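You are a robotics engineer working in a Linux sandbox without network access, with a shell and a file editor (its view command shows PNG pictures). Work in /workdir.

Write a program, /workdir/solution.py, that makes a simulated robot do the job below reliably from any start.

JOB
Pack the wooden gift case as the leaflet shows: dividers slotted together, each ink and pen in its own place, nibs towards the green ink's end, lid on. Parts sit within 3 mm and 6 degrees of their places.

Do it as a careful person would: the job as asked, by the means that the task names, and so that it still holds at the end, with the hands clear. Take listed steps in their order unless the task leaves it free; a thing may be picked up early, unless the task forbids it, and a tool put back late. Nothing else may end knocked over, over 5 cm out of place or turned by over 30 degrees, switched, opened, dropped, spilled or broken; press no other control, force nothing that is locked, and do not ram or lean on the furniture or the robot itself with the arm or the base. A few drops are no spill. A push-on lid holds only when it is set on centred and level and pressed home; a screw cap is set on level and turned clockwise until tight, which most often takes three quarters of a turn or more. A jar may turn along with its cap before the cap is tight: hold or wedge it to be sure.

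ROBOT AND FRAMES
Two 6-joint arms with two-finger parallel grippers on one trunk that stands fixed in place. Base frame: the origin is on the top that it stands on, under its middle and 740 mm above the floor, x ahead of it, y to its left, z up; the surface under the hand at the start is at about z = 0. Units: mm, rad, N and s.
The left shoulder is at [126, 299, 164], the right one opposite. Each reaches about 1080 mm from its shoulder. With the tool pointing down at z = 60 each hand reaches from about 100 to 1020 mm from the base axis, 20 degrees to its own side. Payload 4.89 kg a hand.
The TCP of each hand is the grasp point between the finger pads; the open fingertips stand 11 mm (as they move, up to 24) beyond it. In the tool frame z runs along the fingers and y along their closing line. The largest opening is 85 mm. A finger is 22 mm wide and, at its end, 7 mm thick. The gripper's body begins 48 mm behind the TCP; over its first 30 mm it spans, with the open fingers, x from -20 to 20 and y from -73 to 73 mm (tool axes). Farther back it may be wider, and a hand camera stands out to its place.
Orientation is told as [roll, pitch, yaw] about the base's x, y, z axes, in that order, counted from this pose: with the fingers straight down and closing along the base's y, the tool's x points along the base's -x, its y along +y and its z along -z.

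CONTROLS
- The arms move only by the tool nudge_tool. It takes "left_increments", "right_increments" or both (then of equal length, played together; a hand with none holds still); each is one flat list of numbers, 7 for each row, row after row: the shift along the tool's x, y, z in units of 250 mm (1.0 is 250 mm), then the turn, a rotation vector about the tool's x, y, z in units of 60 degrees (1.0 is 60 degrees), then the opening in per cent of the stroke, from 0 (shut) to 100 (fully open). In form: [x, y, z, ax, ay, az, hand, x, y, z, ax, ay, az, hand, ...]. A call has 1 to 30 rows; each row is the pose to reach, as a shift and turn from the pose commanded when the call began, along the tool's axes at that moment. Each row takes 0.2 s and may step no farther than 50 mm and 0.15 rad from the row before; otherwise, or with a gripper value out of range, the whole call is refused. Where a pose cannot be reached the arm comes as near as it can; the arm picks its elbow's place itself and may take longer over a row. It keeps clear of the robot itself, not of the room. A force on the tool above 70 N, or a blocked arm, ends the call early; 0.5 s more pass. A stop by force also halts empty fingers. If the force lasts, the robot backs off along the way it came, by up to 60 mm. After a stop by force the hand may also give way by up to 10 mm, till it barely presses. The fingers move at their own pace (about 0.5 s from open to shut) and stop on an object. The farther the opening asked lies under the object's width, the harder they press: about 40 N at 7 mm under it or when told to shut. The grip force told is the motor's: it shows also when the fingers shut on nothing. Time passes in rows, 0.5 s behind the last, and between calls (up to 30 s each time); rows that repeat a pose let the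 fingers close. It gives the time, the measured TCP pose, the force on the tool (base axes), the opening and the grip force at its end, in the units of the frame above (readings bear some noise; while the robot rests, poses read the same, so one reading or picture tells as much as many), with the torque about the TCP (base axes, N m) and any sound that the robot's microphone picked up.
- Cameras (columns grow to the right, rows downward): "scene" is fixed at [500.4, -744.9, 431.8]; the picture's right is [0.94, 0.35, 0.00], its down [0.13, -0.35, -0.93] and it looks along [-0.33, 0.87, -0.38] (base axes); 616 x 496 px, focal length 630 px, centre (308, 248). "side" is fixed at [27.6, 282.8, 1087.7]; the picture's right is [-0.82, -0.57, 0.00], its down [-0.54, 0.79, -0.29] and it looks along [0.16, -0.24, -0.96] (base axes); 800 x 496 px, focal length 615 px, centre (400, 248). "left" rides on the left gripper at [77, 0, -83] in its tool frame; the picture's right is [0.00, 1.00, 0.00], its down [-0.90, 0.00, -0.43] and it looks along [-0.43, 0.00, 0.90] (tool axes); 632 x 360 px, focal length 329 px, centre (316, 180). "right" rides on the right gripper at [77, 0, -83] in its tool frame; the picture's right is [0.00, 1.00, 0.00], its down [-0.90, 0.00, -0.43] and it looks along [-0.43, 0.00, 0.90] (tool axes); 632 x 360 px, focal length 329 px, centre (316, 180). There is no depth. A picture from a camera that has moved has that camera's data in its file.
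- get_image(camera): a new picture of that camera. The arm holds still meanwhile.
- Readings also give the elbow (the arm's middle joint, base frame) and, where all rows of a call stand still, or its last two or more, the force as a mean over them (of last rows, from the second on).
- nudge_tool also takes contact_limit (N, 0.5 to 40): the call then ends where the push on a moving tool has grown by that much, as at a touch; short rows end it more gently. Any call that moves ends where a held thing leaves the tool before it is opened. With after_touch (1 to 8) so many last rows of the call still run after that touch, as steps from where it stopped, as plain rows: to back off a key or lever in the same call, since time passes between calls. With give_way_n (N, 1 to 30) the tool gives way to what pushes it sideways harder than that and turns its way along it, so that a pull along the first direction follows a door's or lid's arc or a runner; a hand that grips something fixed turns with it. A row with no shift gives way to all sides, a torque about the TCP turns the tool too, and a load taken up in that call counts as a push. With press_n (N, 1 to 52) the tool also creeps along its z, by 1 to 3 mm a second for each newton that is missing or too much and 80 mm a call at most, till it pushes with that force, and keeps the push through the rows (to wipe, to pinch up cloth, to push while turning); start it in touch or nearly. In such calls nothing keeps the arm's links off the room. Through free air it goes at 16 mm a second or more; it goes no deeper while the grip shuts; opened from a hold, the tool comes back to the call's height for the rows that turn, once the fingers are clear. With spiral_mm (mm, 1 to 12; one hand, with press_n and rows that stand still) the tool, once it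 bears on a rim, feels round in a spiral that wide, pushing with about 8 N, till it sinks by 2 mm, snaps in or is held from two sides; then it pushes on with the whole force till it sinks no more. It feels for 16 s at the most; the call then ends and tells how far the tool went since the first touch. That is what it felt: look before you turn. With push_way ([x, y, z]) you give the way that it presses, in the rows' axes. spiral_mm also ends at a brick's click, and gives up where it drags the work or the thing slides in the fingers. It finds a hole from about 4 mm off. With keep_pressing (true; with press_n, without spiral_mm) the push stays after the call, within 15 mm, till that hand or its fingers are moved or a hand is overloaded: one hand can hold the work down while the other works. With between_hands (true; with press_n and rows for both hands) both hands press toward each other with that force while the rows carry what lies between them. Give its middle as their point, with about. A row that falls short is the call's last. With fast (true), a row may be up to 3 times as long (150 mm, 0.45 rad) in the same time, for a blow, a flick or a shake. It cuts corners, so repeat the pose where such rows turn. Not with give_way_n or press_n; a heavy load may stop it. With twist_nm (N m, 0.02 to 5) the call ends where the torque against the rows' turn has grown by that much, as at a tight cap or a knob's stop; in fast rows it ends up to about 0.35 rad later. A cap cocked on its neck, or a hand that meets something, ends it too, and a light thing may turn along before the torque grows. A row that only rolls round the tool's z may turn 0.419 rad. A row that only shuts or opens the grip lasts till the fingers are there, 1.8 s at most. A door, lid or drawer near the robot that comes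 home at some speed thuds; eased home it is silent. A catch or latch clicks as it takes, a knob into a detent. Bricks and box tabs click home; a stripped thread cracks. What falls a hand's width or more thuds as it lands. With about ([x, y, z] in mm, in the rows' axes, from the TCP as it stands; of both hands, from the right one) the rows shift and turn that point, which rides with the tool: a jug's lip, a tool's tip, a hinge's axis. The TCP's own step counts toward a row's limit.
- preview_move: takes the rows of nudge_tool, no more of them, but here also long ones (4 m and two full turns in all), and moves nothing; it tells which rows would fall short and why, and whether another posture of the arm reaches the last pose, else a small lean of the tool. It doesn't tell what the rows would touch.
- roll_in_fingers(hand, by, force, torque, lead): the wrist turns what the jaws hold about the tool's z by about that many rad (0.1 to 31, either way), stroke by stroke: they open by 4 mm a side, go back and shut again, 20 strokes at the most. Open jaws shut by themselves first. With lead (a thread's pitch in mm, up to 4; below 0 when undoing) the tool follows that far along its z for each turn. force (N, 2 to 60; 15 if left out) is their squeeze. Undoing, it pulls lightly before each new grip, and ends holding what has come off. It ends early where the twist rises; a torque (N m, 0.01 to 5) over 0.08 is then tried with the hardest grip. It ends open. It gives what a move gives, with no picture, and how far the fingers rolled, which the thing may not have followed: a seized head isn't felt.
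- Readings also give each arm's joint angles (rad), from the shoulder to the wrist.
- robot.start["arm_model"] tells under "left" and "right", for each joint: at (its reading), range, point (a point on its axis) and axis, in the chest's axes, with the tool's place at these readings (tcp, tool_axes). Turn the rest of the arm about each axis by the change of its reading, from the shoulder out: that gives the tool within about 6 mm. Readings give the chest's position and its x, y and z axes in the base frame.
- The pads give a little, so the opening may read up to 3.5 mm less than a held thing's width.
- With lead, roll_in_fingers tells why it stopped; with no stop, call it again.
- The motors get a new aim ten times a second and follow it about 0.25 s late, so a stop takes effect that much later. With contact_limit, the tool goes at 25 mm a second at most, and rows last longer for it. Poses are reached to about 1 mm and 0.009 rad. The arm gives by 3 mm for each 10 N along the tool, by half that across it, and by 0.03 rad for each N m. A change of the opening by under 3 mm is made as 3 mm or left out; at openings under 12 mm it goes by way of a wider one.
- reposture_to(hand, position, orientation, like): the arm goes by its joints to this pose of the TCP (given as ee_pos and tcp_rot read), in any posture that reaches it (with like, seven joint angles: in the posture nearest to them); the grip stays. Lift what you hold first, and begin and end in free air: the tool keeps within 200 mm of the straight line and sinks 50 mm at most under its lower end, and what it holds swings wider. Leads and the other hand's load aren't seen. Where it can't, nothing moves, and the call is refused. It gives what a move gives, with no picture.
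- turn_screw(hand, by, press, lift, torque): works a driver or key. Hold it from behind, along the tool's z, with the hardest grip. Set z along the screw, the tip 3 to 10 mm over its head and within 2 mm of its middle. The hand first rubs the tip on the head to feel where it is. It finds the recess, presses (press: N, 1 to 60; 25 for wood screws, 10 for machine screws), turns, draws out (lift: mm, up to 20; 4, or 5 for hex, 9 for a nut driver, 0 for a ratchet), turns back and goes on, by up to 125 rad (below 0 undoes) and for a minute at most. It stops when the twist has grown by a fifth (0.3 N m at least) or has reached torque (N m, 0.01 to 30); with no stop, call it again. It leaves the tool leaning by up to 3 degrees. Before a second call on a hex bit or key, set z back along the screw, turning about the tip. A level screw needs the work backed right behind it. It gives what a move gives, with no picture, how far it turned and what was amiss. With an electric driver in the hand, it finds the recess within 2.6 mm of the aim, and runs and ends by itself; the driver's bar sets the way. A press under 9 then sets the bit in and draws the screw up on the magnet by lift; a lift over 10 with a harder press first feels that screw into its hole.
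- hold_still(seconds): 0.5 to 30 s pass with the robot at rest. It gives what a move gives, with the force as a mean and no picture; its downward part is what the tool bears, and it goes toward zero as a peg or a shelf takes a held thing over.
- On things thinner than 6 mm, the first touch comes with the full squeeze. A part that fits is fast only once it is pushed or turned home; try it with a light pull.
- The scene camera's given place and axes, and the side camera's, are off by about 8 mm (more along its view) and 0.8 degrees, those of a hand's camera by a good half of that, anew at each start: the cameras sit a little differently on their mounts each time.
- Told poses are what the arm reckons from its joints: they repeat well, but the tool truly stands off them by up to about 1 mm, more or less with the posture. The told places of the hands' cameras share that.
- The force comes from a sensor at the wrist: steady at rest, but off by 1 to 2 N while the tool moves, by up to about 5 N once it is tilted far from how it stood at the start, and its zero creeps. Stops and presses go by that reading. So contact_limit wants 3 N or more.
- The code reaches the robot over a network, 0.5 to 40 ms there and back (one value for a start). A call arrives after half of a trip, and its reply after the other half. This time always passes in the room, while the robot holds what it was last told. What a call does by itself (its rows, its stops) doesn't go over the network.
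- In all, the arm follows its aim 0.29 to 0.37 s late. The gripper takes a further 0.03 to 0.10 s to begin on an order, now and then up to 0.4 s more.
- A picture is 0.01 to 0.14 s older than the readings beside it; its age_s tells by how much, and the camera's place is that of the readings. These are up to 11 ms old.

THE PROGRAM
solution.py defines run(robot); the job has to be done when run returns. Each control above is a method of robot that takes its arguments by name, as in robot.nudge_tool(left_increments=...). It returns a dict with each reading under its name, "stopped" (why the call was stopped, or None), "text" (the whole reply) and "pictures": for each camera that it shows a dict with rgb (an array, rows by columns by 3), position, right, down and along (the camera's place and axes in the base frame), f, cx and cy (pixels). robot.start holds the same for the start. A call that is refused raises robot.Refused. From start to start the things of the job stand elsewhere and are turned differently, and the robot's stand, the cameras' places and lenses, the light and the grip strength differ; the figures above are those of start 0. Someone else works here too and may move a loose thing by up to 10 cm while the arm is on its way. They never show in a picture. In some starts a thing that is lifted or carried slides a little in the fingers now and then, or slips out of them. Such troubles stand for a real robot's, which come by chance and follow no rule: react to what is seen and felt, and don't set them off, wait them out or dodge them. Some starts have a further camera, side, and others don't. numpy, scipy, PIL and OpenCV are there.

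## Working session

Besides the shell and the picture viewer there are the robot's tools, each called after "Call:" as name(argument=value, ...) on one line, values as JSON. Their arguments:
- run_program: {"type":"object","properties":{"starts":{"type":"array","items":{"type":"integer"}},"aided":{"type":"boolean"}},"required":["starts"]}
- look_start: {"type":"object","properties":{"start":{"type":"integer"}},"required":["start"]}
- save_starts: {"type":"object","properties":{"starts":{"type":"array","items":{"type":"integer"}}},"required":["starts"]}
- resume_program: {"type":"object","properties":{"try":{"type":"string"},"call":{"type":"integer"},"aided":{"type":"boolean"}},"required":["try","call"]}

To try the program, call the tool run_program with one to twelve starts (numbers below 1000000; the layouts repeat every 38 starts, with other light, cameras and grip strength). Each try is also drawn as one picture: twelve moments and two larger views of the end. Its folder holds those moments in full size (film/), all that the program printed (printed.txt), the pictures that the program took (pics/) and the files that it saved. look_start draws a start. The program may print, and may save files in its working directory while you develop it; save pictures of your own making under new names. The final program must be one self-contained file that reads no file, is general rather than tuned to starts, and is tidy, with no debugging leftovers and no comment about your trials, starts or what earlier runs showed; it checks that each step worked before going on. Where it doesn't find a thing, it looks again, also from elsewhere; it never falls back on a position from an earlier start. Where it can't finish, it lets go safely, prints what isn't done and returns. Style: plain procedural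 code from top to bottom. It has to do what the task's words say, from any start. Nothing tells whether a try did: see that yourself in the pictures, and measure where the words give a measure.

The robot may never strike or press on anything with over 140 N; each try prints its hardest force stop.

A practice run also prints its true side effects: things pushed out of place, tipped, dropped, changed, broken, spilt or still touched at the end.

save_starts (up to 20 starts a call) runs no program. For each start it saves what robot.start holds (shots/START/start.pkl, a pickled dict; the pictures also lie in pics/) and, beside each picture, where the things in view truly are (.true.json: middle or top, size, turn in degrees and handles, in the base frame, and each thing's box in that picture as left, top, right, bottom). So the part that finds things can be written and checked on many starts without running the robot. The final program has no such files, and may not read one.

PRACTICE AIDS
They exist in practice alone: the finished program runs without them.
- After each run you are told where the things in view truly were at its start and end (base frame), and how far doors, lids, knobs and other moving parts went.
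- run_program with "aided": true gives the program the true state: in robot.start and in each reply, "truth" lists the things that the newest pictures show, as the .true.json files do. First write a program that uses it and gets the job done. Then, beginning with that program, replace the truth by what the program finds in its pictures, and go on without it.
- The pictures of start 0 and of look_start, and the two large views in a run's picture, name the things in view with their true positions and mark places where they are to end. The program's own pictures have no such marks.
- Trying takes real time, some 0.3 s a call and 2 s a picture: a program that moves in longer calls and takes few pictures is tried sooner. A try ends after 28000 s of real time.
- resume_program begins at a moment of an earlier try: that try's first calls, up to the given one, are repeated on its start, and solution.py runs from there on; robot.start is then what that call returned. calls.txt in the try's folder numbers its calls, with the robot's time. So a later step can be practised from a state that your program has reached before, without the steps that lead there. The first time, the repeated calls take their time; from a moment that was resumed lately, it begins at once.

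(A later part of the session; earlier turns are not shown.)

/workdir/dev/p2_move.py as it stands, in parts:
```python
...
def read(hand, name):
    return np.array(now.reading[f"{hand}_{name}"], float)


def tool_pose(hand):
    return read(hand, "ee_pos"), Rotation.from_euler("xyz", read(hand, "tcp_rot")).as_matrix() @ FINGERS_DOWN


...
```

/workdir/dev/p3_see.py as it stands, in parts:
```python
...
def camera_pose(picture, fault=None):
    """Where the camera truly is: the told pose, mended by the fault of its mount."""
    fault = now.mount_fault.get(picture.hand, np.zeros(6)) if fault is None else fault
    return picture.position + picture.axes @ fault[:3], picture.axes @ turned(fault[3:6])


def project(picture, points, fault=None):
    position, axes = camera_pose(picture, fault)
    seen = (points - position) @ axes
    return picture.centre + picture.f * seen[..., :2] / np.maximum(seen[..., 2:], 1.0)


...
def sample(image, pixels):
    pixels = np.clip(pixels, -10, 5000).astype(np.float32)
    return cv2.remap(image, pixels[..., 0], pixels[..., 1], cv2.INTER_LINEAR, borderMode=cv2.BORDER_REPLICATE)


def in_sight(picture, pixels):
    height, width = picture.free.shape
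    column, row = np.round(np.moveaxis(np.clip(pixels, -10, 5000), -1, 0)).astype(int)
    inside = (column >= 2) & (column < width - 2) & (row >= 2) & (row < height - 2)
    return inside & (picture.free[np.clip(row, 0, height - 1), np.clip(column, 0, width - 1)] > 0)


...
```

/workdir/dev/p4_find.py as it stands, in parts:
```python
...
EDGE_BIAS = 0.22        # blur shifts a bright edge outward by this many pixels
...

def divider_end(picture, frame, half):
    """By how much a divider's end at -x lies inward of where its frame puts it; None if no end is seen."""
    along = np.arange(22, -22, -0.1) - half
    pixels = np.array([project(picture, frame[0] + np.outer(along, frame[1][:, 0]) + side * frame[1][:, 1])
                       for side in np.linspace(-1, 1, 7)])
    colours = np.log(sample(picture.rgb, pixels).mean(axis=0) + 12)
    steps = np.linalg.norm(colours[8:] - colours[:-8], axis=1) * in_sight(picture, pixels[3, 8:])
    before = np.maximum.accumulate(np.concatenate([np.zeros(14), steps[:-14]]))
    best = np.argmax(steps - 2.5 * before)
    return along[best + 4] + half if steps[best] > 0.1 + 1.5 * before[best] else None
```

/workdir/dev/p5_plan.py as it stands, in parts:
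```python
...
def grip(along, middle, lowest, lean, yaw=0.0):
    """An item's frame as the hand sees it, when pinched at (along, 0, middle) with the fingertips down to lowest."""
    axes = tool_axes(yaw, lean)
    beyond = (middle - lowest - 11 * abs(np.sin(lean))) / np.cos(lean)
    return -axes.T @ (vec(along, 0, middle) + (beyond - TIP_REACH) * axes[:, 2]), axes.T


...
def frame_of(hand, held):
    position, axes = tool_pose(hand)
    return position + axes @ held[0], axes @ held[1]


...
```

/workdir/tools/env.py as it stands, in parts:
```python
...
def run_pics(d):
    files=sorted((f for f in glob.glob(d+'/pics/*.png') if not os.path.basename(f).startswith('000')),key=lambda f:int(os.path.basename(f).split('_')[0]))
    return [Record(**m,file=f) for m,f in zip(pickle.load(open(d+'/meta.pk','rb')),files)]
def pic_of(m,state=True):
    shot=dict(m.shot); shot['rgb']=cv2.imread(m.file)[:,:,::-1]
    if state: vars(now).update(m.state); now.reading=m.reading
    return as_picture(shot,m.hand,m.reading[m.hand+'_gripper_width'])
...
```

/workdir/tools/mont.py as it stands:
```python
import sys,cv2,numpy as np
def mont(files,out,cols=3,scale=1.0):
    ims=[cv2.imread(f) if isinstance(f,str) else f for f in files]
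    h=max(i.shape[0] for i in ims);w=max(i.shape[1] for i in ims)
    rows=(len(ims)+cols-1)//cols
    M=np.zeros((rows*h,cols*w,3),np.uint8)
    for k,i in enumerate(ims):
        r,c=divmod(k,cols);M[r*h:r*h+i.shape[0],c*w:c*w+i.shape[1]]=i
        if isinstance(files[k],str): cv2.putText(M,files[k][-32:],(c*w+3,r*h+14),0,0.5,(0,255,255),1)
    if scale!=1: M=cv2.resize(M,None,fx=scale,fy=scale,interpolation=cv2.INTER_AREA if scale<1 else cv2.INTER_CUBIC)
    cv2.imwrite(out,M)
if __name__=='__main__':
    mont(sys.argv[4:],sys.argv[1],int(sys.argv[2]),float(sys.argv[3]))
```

View /workdir/view/a.png

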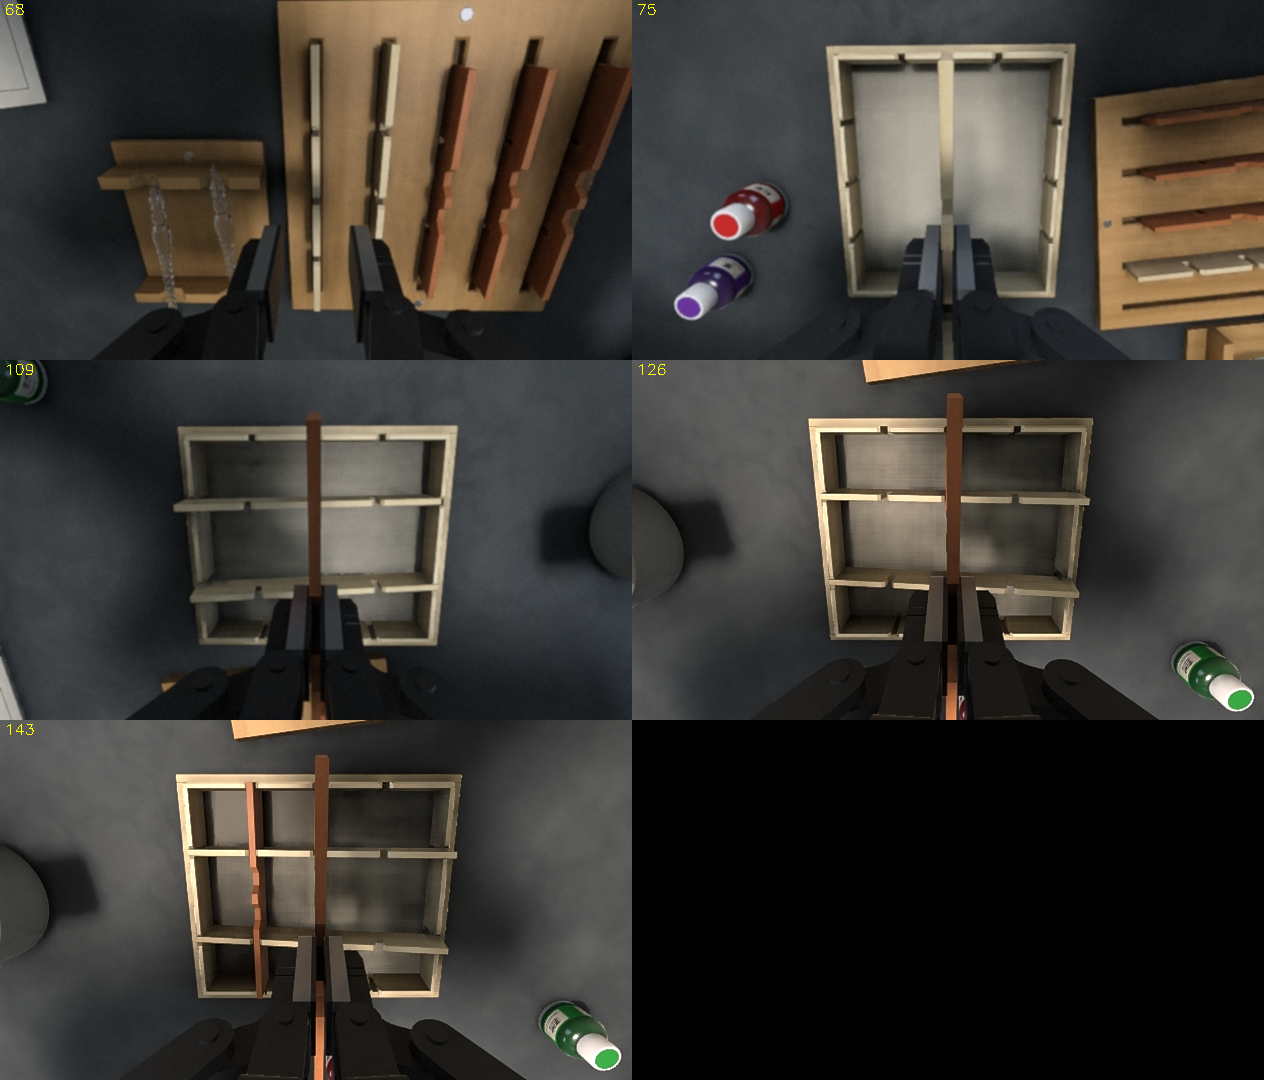

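```bash
cd /workdir; python - <<'E'
s=open('dev/p4_find.py').read()
a=s.index('def divider_end(')
s=s[:a]+'''def top_face(picture, frame, along, across):
    """The colours on a grid over a divider's top face, and which of them are in sight."""
    pixels = project(picture, frame[0] + along[:, None, None] * frame[1][:, 0] + across[:, None] * frame[1][:, 1])
    return sample(picture.rgb, pixels), in_sight(picture, pixels)


def divider_end(picture, frame, half):
    """By how much a divider's end at -x lies inward of where its frame puts it; None if no end is seen."""
    along = np.arange(24, -24, -0.1) - half
    colours, seen = top_face(picture, frame, along, np.arange(-3.0, 3.1, 0.5))
    tones = np.log(colours + 12)
    middle = tones[:, 4:9].mean(axis=1)
    flanks = np.minimum(*(np.linalg.norm(tones[:, side] - middle, axis=1) for side in (0, -1))).clip(0, 0.4)
    blur = max(4, int(13 * np.linalg.norm(frame[0] - picture.position) / picture.f))
    marks = np.zeros(len(along))
    for k in range(60, len(along) - 30):
        step = np.linalg.norm(middle[k + blur] - middle[k - blur])
        drift = np.linalg.norm(middle[k - blur - 2] - np.median(middle[:k - blur], axis=0))
        marks[k] = seen[k + blur, 6] * (step - 0.8 * drift) * min(flanks[k - 40:k - blur].mean(), 0.2) * 5
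    best = np.argmax(marks)
    return along[best] + half if marks[best] > 0.12 else None


def divider_in_hand(picture, frame, half):
    """A held divider's frame, from its near end and from how wide its top face looks along the way; None if unsure."""
    end = divider_end(picture, frame, half)
    if end is None:
        return None
    eye = (camera_pose(picture)[0] - frame[0]) @ frame[1]
    along, across = np.arange(end - half + 2, 60, 1.0), np.arange(-3.2, 3.21, 0.04)
    colours, seen = top_face(picture, frame, along, across)
    slopes = np.linalg.norm(cv2.Sobel(cv2.GaussianBlur(colours, (0, 0), sigmaX=4, sigmaY=0.7), -1, 1, 0, ksize=1), axis=2)
    rows, widths, strengths = np.arange(len(along)), 0, np.inf
    for side in (-1, 1):
        peak = np.argmax(slopes * (side * across > 1.2) * (side * across < 2.7), axis=1)
        inner, outer = (colours[rows, np.clip(peak + side * step, 0, len(across) - 1)].mean(axis=1) + 12 for step in (-14, 14))
        bias = EDGE_BIAS * np.log(inner / outer).clip(-1, 1) * np.hypot(along - eye[0], eye[2]) / picture.f
        widths, strengths = widths + side * across[peak] - bias, np.minimum(strengths, slopes[rows, peak] / inner)
    good = seen[:, 80] & (strengths > 0.008)
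    return Record(end=end, along=along[good], drop=(eye[2] * (4 / widths - 1))[good], eye=eye)
'''
open('dev/p4_find.py','w').write(s)
E
cat > /tmp/t6.py <<'E'
exec(open('tools/env.py').read())
import matplotlib; matplotlib.use('Agg'); import matplotlib.pyplot as plt
fig,ax=plt.subplots(5,4,figsize=(13,10)); ax=iter(ax.flat)
for d,sel in (('runs/007_start10',lambda m:m.tag[:-1] in('lifted','over','above')),('runs/009_start10',lambda m:m.n in(75,92,109,126,143))):
  for m in run_pics(d):
    if not sel(m): continue
    p=pic_of(m); P,R=tool_pose(m.hand)
    k=min([k for k in m.truth if 'divider' in k['name']],key=lambda k:np.linalg.norm(np.array(k['centre'])-P))
    half=89.5 if 'long' in k['name'] else 77.5
    held=grip(-12,-9,-17.5,0) if '007' in d else grip(72-half,-9,-18.5,0)
    r=divider_in_hand(p,frame_of(m.hand,held),half); a=next(ax)
    t=((np.array(k['centre'])-P)@R-held[0]-[0,0,14.5]).round(1)
    a.set_title(f'{m.n} {m.tag} {k["name"][:4]} end {r and round(r.end,1)} {t}',fontsize=8)
    if r: a.plot(r.along,r.drop,'.'); a.set_ylim(-15,25); a.set_xlim(-95,40); a.grid()
plt.tight_layout(); plt.savefig('view/a.png',dpi=90)
E
python /tmp/t6.py
```

```text
Traceback (most recent call last):
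  File "/tmp/t6.py", line 2, in <module>
    import matplotlib; matplotlib.use('Agg'); import matplotlib.pyplot as plt
    ^^^^^^^^^^^^^^^^^
ModuleNotFoundError: No module named 'matplotlib'
```

View /workdir/view/a.png

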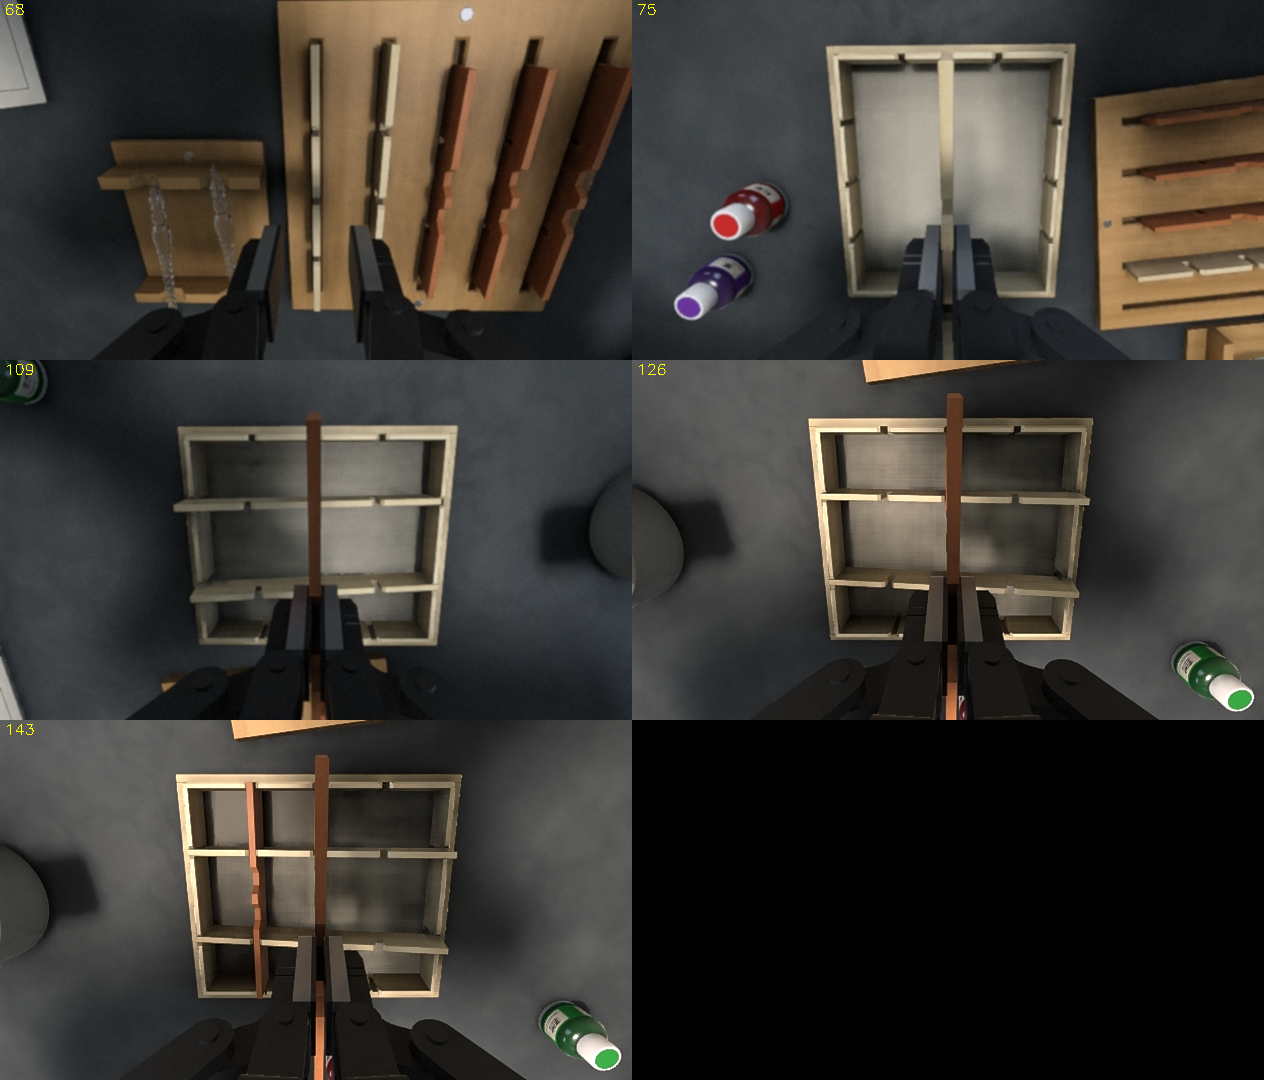

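```bash
cd /workdir && ls dev tools runs && wc -l dev/*.py && cat dev/p0_head.py dev/p1_arm.py dev/p2_move.py
```

```text
dev:
base0.py
p0_head.py
p1_arm.py
p2_move.py
p3_see.py
p4_find.py
p5_plan.py
p6_survey.py
p7_task.py
solution_v1.py
x_dbg.py
x_t1.py
x_t2.py
x_t3.py

runs:
003_start0
004_start0
005_start4
006_start1
006_start10
006_start17
006_start25
006_start3
006_start6
006_start7
006_start8
007_start10
008_start10
009_start10

tools:
T.pk
cam.py
env.py
mont.py
overview.py
    41 dev/base0.py
    42 dev/p0_head.py
    92 dev/p1_arm.py
   146 dev/p2_move.py
   115 dev/p3_see.py
   279 dev/p4_find.py
   120 dev/p5_plan.py
   156 dev/p6_survey.py
   199 dev/p7_task.py
  1165 dev/solution_v1.py
    29 dev/x_dbg.py
    28 dev/x_t1.py
    19 dev/x_t2.py
    17 dev/x_t3.py
  2448 total
"""Packs the ink gift case: dividers, pens, inks and lid, in the leaflet's order."""
from types import SimpleNamespace as Record

import cv2
import numpy as np
from scipy.ndimage import median_filter
from scipy.spatial.distance import cdist
from scipy.spatial.transform import Rotation

UP = np.array([0.0, 0.0, 1.0])
HANDS = ("left", "right")
now = Record()      # the robot, its last readings and what has been found so far


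class Trouble(Exception):
    """A step did not work out."""


def vec(*values):
    return np.array(values, float)


def wrap(angle, period=2 * np.pi):
    return (angle + period / 2) % period - period / 2


def turned(rotvec):
    return Rotation.from_rotvec(rotvec).as_matrix()


def turn_between(first, second):
    return Rotation.from_matrix(first.T @ second).as_rotvec()


def about_z(angle):
    c, s = np.cos(angle), np.sin(angle)
    return np.array([[c, -s, 0], [s, c, 0], [0, 0, 1]])


def unit(v):
    return v / np.linalg.norm(v, axis=-1, keepdims=True)


# ---------------------------------------------------------------- the arms' geometry

FINGERS_DOWN = np.diag([-1.0, 1.0, -1.0])
SIDE = {"left": 1, "right": -1}
ARM_BASE = {"left": vec(60, 420, 164), "right": vec(60, -420, 164)}
UPPER_ARM, FOREARM, WRIST_OFFSET, WRIST_LINK, HAND_LENGTH = 425.0, 392.0, 134.0, 100.0, 242.0
JOINT_RANGE = np.array([[-2.96, 2.96], [-1.65, 1.95], [0.3, 2.86], [-1.15, 4.76], [0.35, 2.79], [-3.05, 3.05]])
CAMERA_AT = vec(77, 0, -83)
CAMERA_AXES = np.array([[0, -0.9018, -0.4322], [1, 0, 0], [0, -0.4322, 0.9018]])
TIP_REACH = 24.0        # how far the nearly shut fingertips stand beyond the TCP
LOW_THINGS = 58.0       # nothing that is handled here stands higher


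def tool_axes(yaw, lean=0.0, sway=0.0):
    """Fingers down, turned by yaw. A positive lean lifts the camera's side; sway tips along the closing line."""
    return about_z(yaw) @ turned([sway, 0, 0]) @ turned([0, lean, 0]) @ FINGERS_DOWN


def tool_angles(axes):
    """Yaw, lean and sway of these axes."""
    return Rotation.from_matrix(axes @ FINGERS_DOWN).as_euler("ZXY")[[0, 2, 1]]


def balls(start, end, radius, count):
    share = np.linspace(0, 1, count)[:, None]
    return np.hstack([start + share * (np.asarray(end) - start), np.full((count, 1), float(radius))])


POLE = np.vstack([balls(vec(-5, 0, 0), vec(-5, 0, 30), 58, 2), balls(vec(-95, 0, 108), vec(50, 0, 108), 36, 7),
                  balls(vec(-8, 0, 120), vec(-165, 0, 900), 22, 27)])
HAND_BALLS = np.vstack([balls(vec(0, -48, -62), vec(0, 48, -62), 24, 4), balls(vec(0, 0, -120), vec(0, 0, -260), 40, 6),
                        balls(vec(45, 0, -112), vec(82, 0, -95), 19, 3)])


def arm_shape(hand, position, axes):
    """Joint angles and covering balls of the arm with its tool at this pose; None if out of reach."""
    side, base = SIDE[hand], ARM_BASE[hand]
    wrist = position - HAND_LENGTH * axes[:, 2]
    radius = np.hypot(*(wrist - base)[:2])
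    if radius < WRIST_OFFSET + 15:
        return None
    heading = np.arctan2(*(wrist - base)[1::-1]) + side * np.arcsin(WRIST_OFFSET / radius)
    ahead, inward = vec(np.cos(heading), np.sin(heading), 0), side * vec(np.sin(heading), -np.cos(heading), 0)
    link = side * unit(np.cross(inward, axes[:, 2]))
    knuckle = wrist - WRIST_LINK * link
    out, high = (knuckle - base) @ ahead, (knuckle - base)[2]
    bend = (out ** 2 + high ** 2 - UPPER_ARM ** 2 - FOREARM ** 2) / (2 * UPPER_ARM * FOREARM)
    if abs(bend) >= 1:
        return None
    bend = np.arccos(bend)
    lift = np.arctan2(out, high) - np.arctan2(FOREARM * np.sin(bend), UPPER_ARM + FOREARM * np.cos(bend))
    joints = vec(-side * heading, lift, bend, lift + bend + np.arctan2(link[2], link @ ahead),
                 np.arccos(-inward @ axes[:, 2]), side * np.arctan2(link @ -axes[:, 1], link @ -axes[:, 0]))
    elbow = base + UPPER_ARM * (np.sin(lift) * ahead + np.cos(lift) * UP)
    gripper = np.hstack([position + HAND_BALLS[:, :3] @ axes.T, HAND_BALLS[:, 3:]])
    forearm = balls(elbow + 7 * inward, knuckle - 127 * inward, 40, 14)
    return Record(joints=joints, heading=heading, gripper=gripper, forearm=forearm,
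                  foot=balls(base - 150 * UP, base + 20 * UP, 63, 6),
                  upper=np.vstack([balls(base + 40 * inward, base + 155 * inward, 61, 4),
                                   balls(base + 138 * inward, elbow + 138 * inward, 52, 13)]),
                  elbow=balls(elbow + 25 * inward, elbow + 145 * inward, 58, 4),
                  wrist=np.vstack([balls(knuckle - 145 * inward, knuckle, 42, 6),
                                   balls(knuckle - 20 * link, wrist, 42, 5)]))


def gap(first, second):
    return (cdist(first[:, :3], second[:, :3]) - first[:, 3:] - second[:, 3]).min()


def all_balls(shape):
    return np.vstack([shape.foot, shape.upper, shape.elbow, shape.forearm, shape.wrist, shape.gripper])


def clearance(hand, position, axes, other_arm=None):
    """The least room, in mm, that the arm has at this pose: to itself, its joints' ends and what stands around."""
    shape = arm_shape(hand, position, axes)
    if shape is None:
        return -200.0
    far = np.vstack([shape.wrist, shape.gripper])
    whole = all_balls(shape)
    rooms = [300 * min((shape.joints - JOINT_RANGE[:, 0]).min(), (JOINT_RANGE[:, 1] - shape.joints).min()),
             gap(np.vstack([far, shape.forearm[7:]]), np.vstack([shape.foot, shape.upper])) - 26,
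             gap(shape.gripper, shape.forearm) - 22, gap(whole, POLE) - 5, gap(shape.upper, POLE) - 22,
             (far[:, 2] - far[:, 3]).min() - LOW_THINGS + 10, (now.bounds - whole[:, :2] - whole[:, 3:]).min()]
    if other_arm is not None:
        rooms.append(gap(whole, other_arm) - 40)
    if now.tall_things is not None:
        tips = balls(position - 30 * axes[:, 1], position + 30 * axes[:, 1], 16, 3)
        rooms.append(gap(np.vstack([far, shape.forearm, tips]), now.tall_things))
    return min(rooms)


# ---------------------------------------------------------------- moving

def read(hand, name):
    return np.array(now.reading[f"{hand}_{name}"], float)


def tool_pose(hand):
    return read(hand, "ee_pos"), Rotation.from_euler("xyz", read(hand, "tcp_rot")).as_matrix() @ FINGERS_DOWN


def other_hand(hand):
    return HANDS[1 - HANDS.index(hand)]


def idle_balls(hand):
    """Balls round the arm that is not this hand's."""
    other = other_hand(hand)
    return all_balls(arm_shape(other, *tool_pose(other)))


def as_rows(origin, poses, opening):
    rows = []
    for position, axes in poses:
        shift, turn = origin[1].T @ (position - origin[0]), turn_between(origin[1], axes)
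        rows += [*(shift / 250), *(turn / (np.pi / 3)), np.clip(opening / 0.85, 0, 100)]
    return [float(value) for value in rows]


def nearest_on(path, reached):
    """The pose along a path that lies nearest to the reached one."""
    poses = [pose for first, second in zip(path, path[1:]) for pose in line(first, second, 0.2)]
    return min(poses, key=lambda pose: np.linalg.norm(pose[0] - reached[0]))


def play(hand, poses, **options):
    """Runs the hand through these poses, a row each, and tells why it was stopped, if it was."""
    for first in range(0, len(poses), 24):
        path = [now.aim[hand]] + poses[first:first + 24]
        rows = as_rows(path[0], path[1:], now.opening[hand])
        now.reading = now.robot.nudge_tool(**{hand + "_increments": rows}, **options)
        stopped = now.reading["stopped"] or ("out of reach" if "out of reach" in now.reading["text"] else None)
        now.aim[hand] = path[-1]
        if stopped:
            now.aim[hand] = nearest_on(path, tool_pose(hand)) if "as was asked" in stopped else tool_pose(hand)
            return stopped
    return None


def mend_aim(hand):
    """The arm stops up to half a step of its drives off its aim; any more than that is a fault of the reckoning."""
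    (position, axes), reached = now.aim[hand], tool_pose(hand)
    shift, turn = reached[0] - position, turn_between(axes, reached[1])
    now.aim[hand] = position + shift - 0.85 * shift.clip(-0.6, 0.6), axes @ turned(turn - 0.85 * turn.clip(-0.005, 0.005))


def line(start, goal, step=40.0):
    turn = turn_between(start[1], goal[1])
    count = int(max(np.linalg.norm(goal[0] - start[0]) / step, np.linalg.norm(turn) / 0.12)) + 1
    return [(start[0] + (goal[0] - start[0]) * k / count, start[1] @ turned(turn * k / count))
            for k in range(1, count + 1)]


def glide(hand, poses):
    """A move through free air that ends at rest."""
    stopped = play(hand, poses + poses[-1:] * 2)
    if stopped:
        raise Trouble(f"the {hand} arm was stopped on its way ({stopped})")
    mend_aim(hand)


def go(hand, position, axes=None, step=40.0):
    start = now.aim[hand]
    glide(hand, line(start, (position, start[1] if axes is None else axes), step))


def set_jaws(hand, opening):
    now.opening[hand] = opening
    play(hand, [now.aim[hand]] * 3)
    return float(read(hand, "gripper_width"))


def feel_way(hand, waypoints, step, limit):
    """Moves through the waypoints until the push has grown by limit. Tells how far above the last one it ended."""
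    poses = [pose for start, goal in zip([now.aim[hand]] + waypoints, waypoints) for pose in line(start, goal, step)]
    play(hand, poses + poses[-1:], contact_limit=limit)
    return tool_pose(hand)[0][2] - waypoints[-1][0][2]


def raised(pose, height):
    return pose[0] + height * UP, pose[1]


def round_the_base(hand, position, axes):
    """A pose as the wrist's distance and bearing from the arm's base, height, unwrapped yaw, lean and sway."""
    shape = arm_shape(hand, position, axes)
    wrist = position - HAND_LENGTH * axes[:, 2] - ARM_BASE[hand]
    yaw, lean, sway = tool_angles(axes)
    near = shape.heading + SIDE[hand] * shape.joints[5]
    return vec(np.hypot(*wrist[:2]), np.arctan2(wrist[1], wrist[0]), position[2], near + wrap(yaw - near), lean, sway)


def arc(hand, start, goal, bulge, rise, count):
    first, last = round_the_base(hand, *start), round_the_base(hand, *goal)
    poses = []
    for share in np.arange(1, count + 1) / count:
        radius, bearing, height, *angles = first + share * (last - first)
        hump, axes = np.sin(np.pi * share), tool_axes(*angles)
        position = ARM_BASE[hand] + (radius + bulge * hump) * vec(np.cos(bearing), np.sin(bearing), 0)
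        position += HAND_LENGTH * axes[:, 2]
        position[2] = height + rise * hump
        poses.append((position, axes))
    return poses


def route(hand, start, goal, idle):
    """Rows of a free way between two raised poses, or None."""
    wanted = min(10.0, clearance(hand, *start, idle) - 2, clearance(hand, *goal, idle) - 2)
    if wanted < -150:
        return None
    for bulge, rise in ((0, 0), (60, 0), (0, 70), (-70, 40), (70, 80), (140, 40), (-70, 150), (100, 170), (220, 100)):
        if all(clearance(hand, *pose, idle) >= wanted for pose in arc(hand, start, goal, bulge, rise, 16)):
            count = 1
            while True:
                poses = [start] + arc(hand, start, goal, bulge, rise, count)
                worst = max(max(np.linalg.norm(b[0] - a[0]) / 44, np.linalg.norm(turn_between(a[1], b[1])) / 0.135)
                            for a, b in zip(poses, poses[1:]))
                if worst <= 1:
                    return poses[1:]
                count = int(count * worst) + 1
    return None


def travel(hand, position, axes):
    poses = route(hand, now.aim[hand], (position, axes), idle_balls(hand))
    if poses is None:
        raise Trouble(f"no free way for the {hand} arm")
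    glide(hand, poses)


def begin(robot):
    now.robot, now.reading, now.tall_things, now.mount_fault = robot, robot.start, None, {}
    now.bounds, now.busy, now.parked = vec(900, 1100), "left", dict.fromkeys(HANDS)
    now.aim = {hand: tool_pose(hand) for hand in HANDS}
    now.opening = {hand: 85.0 for hand in HANDS}
```

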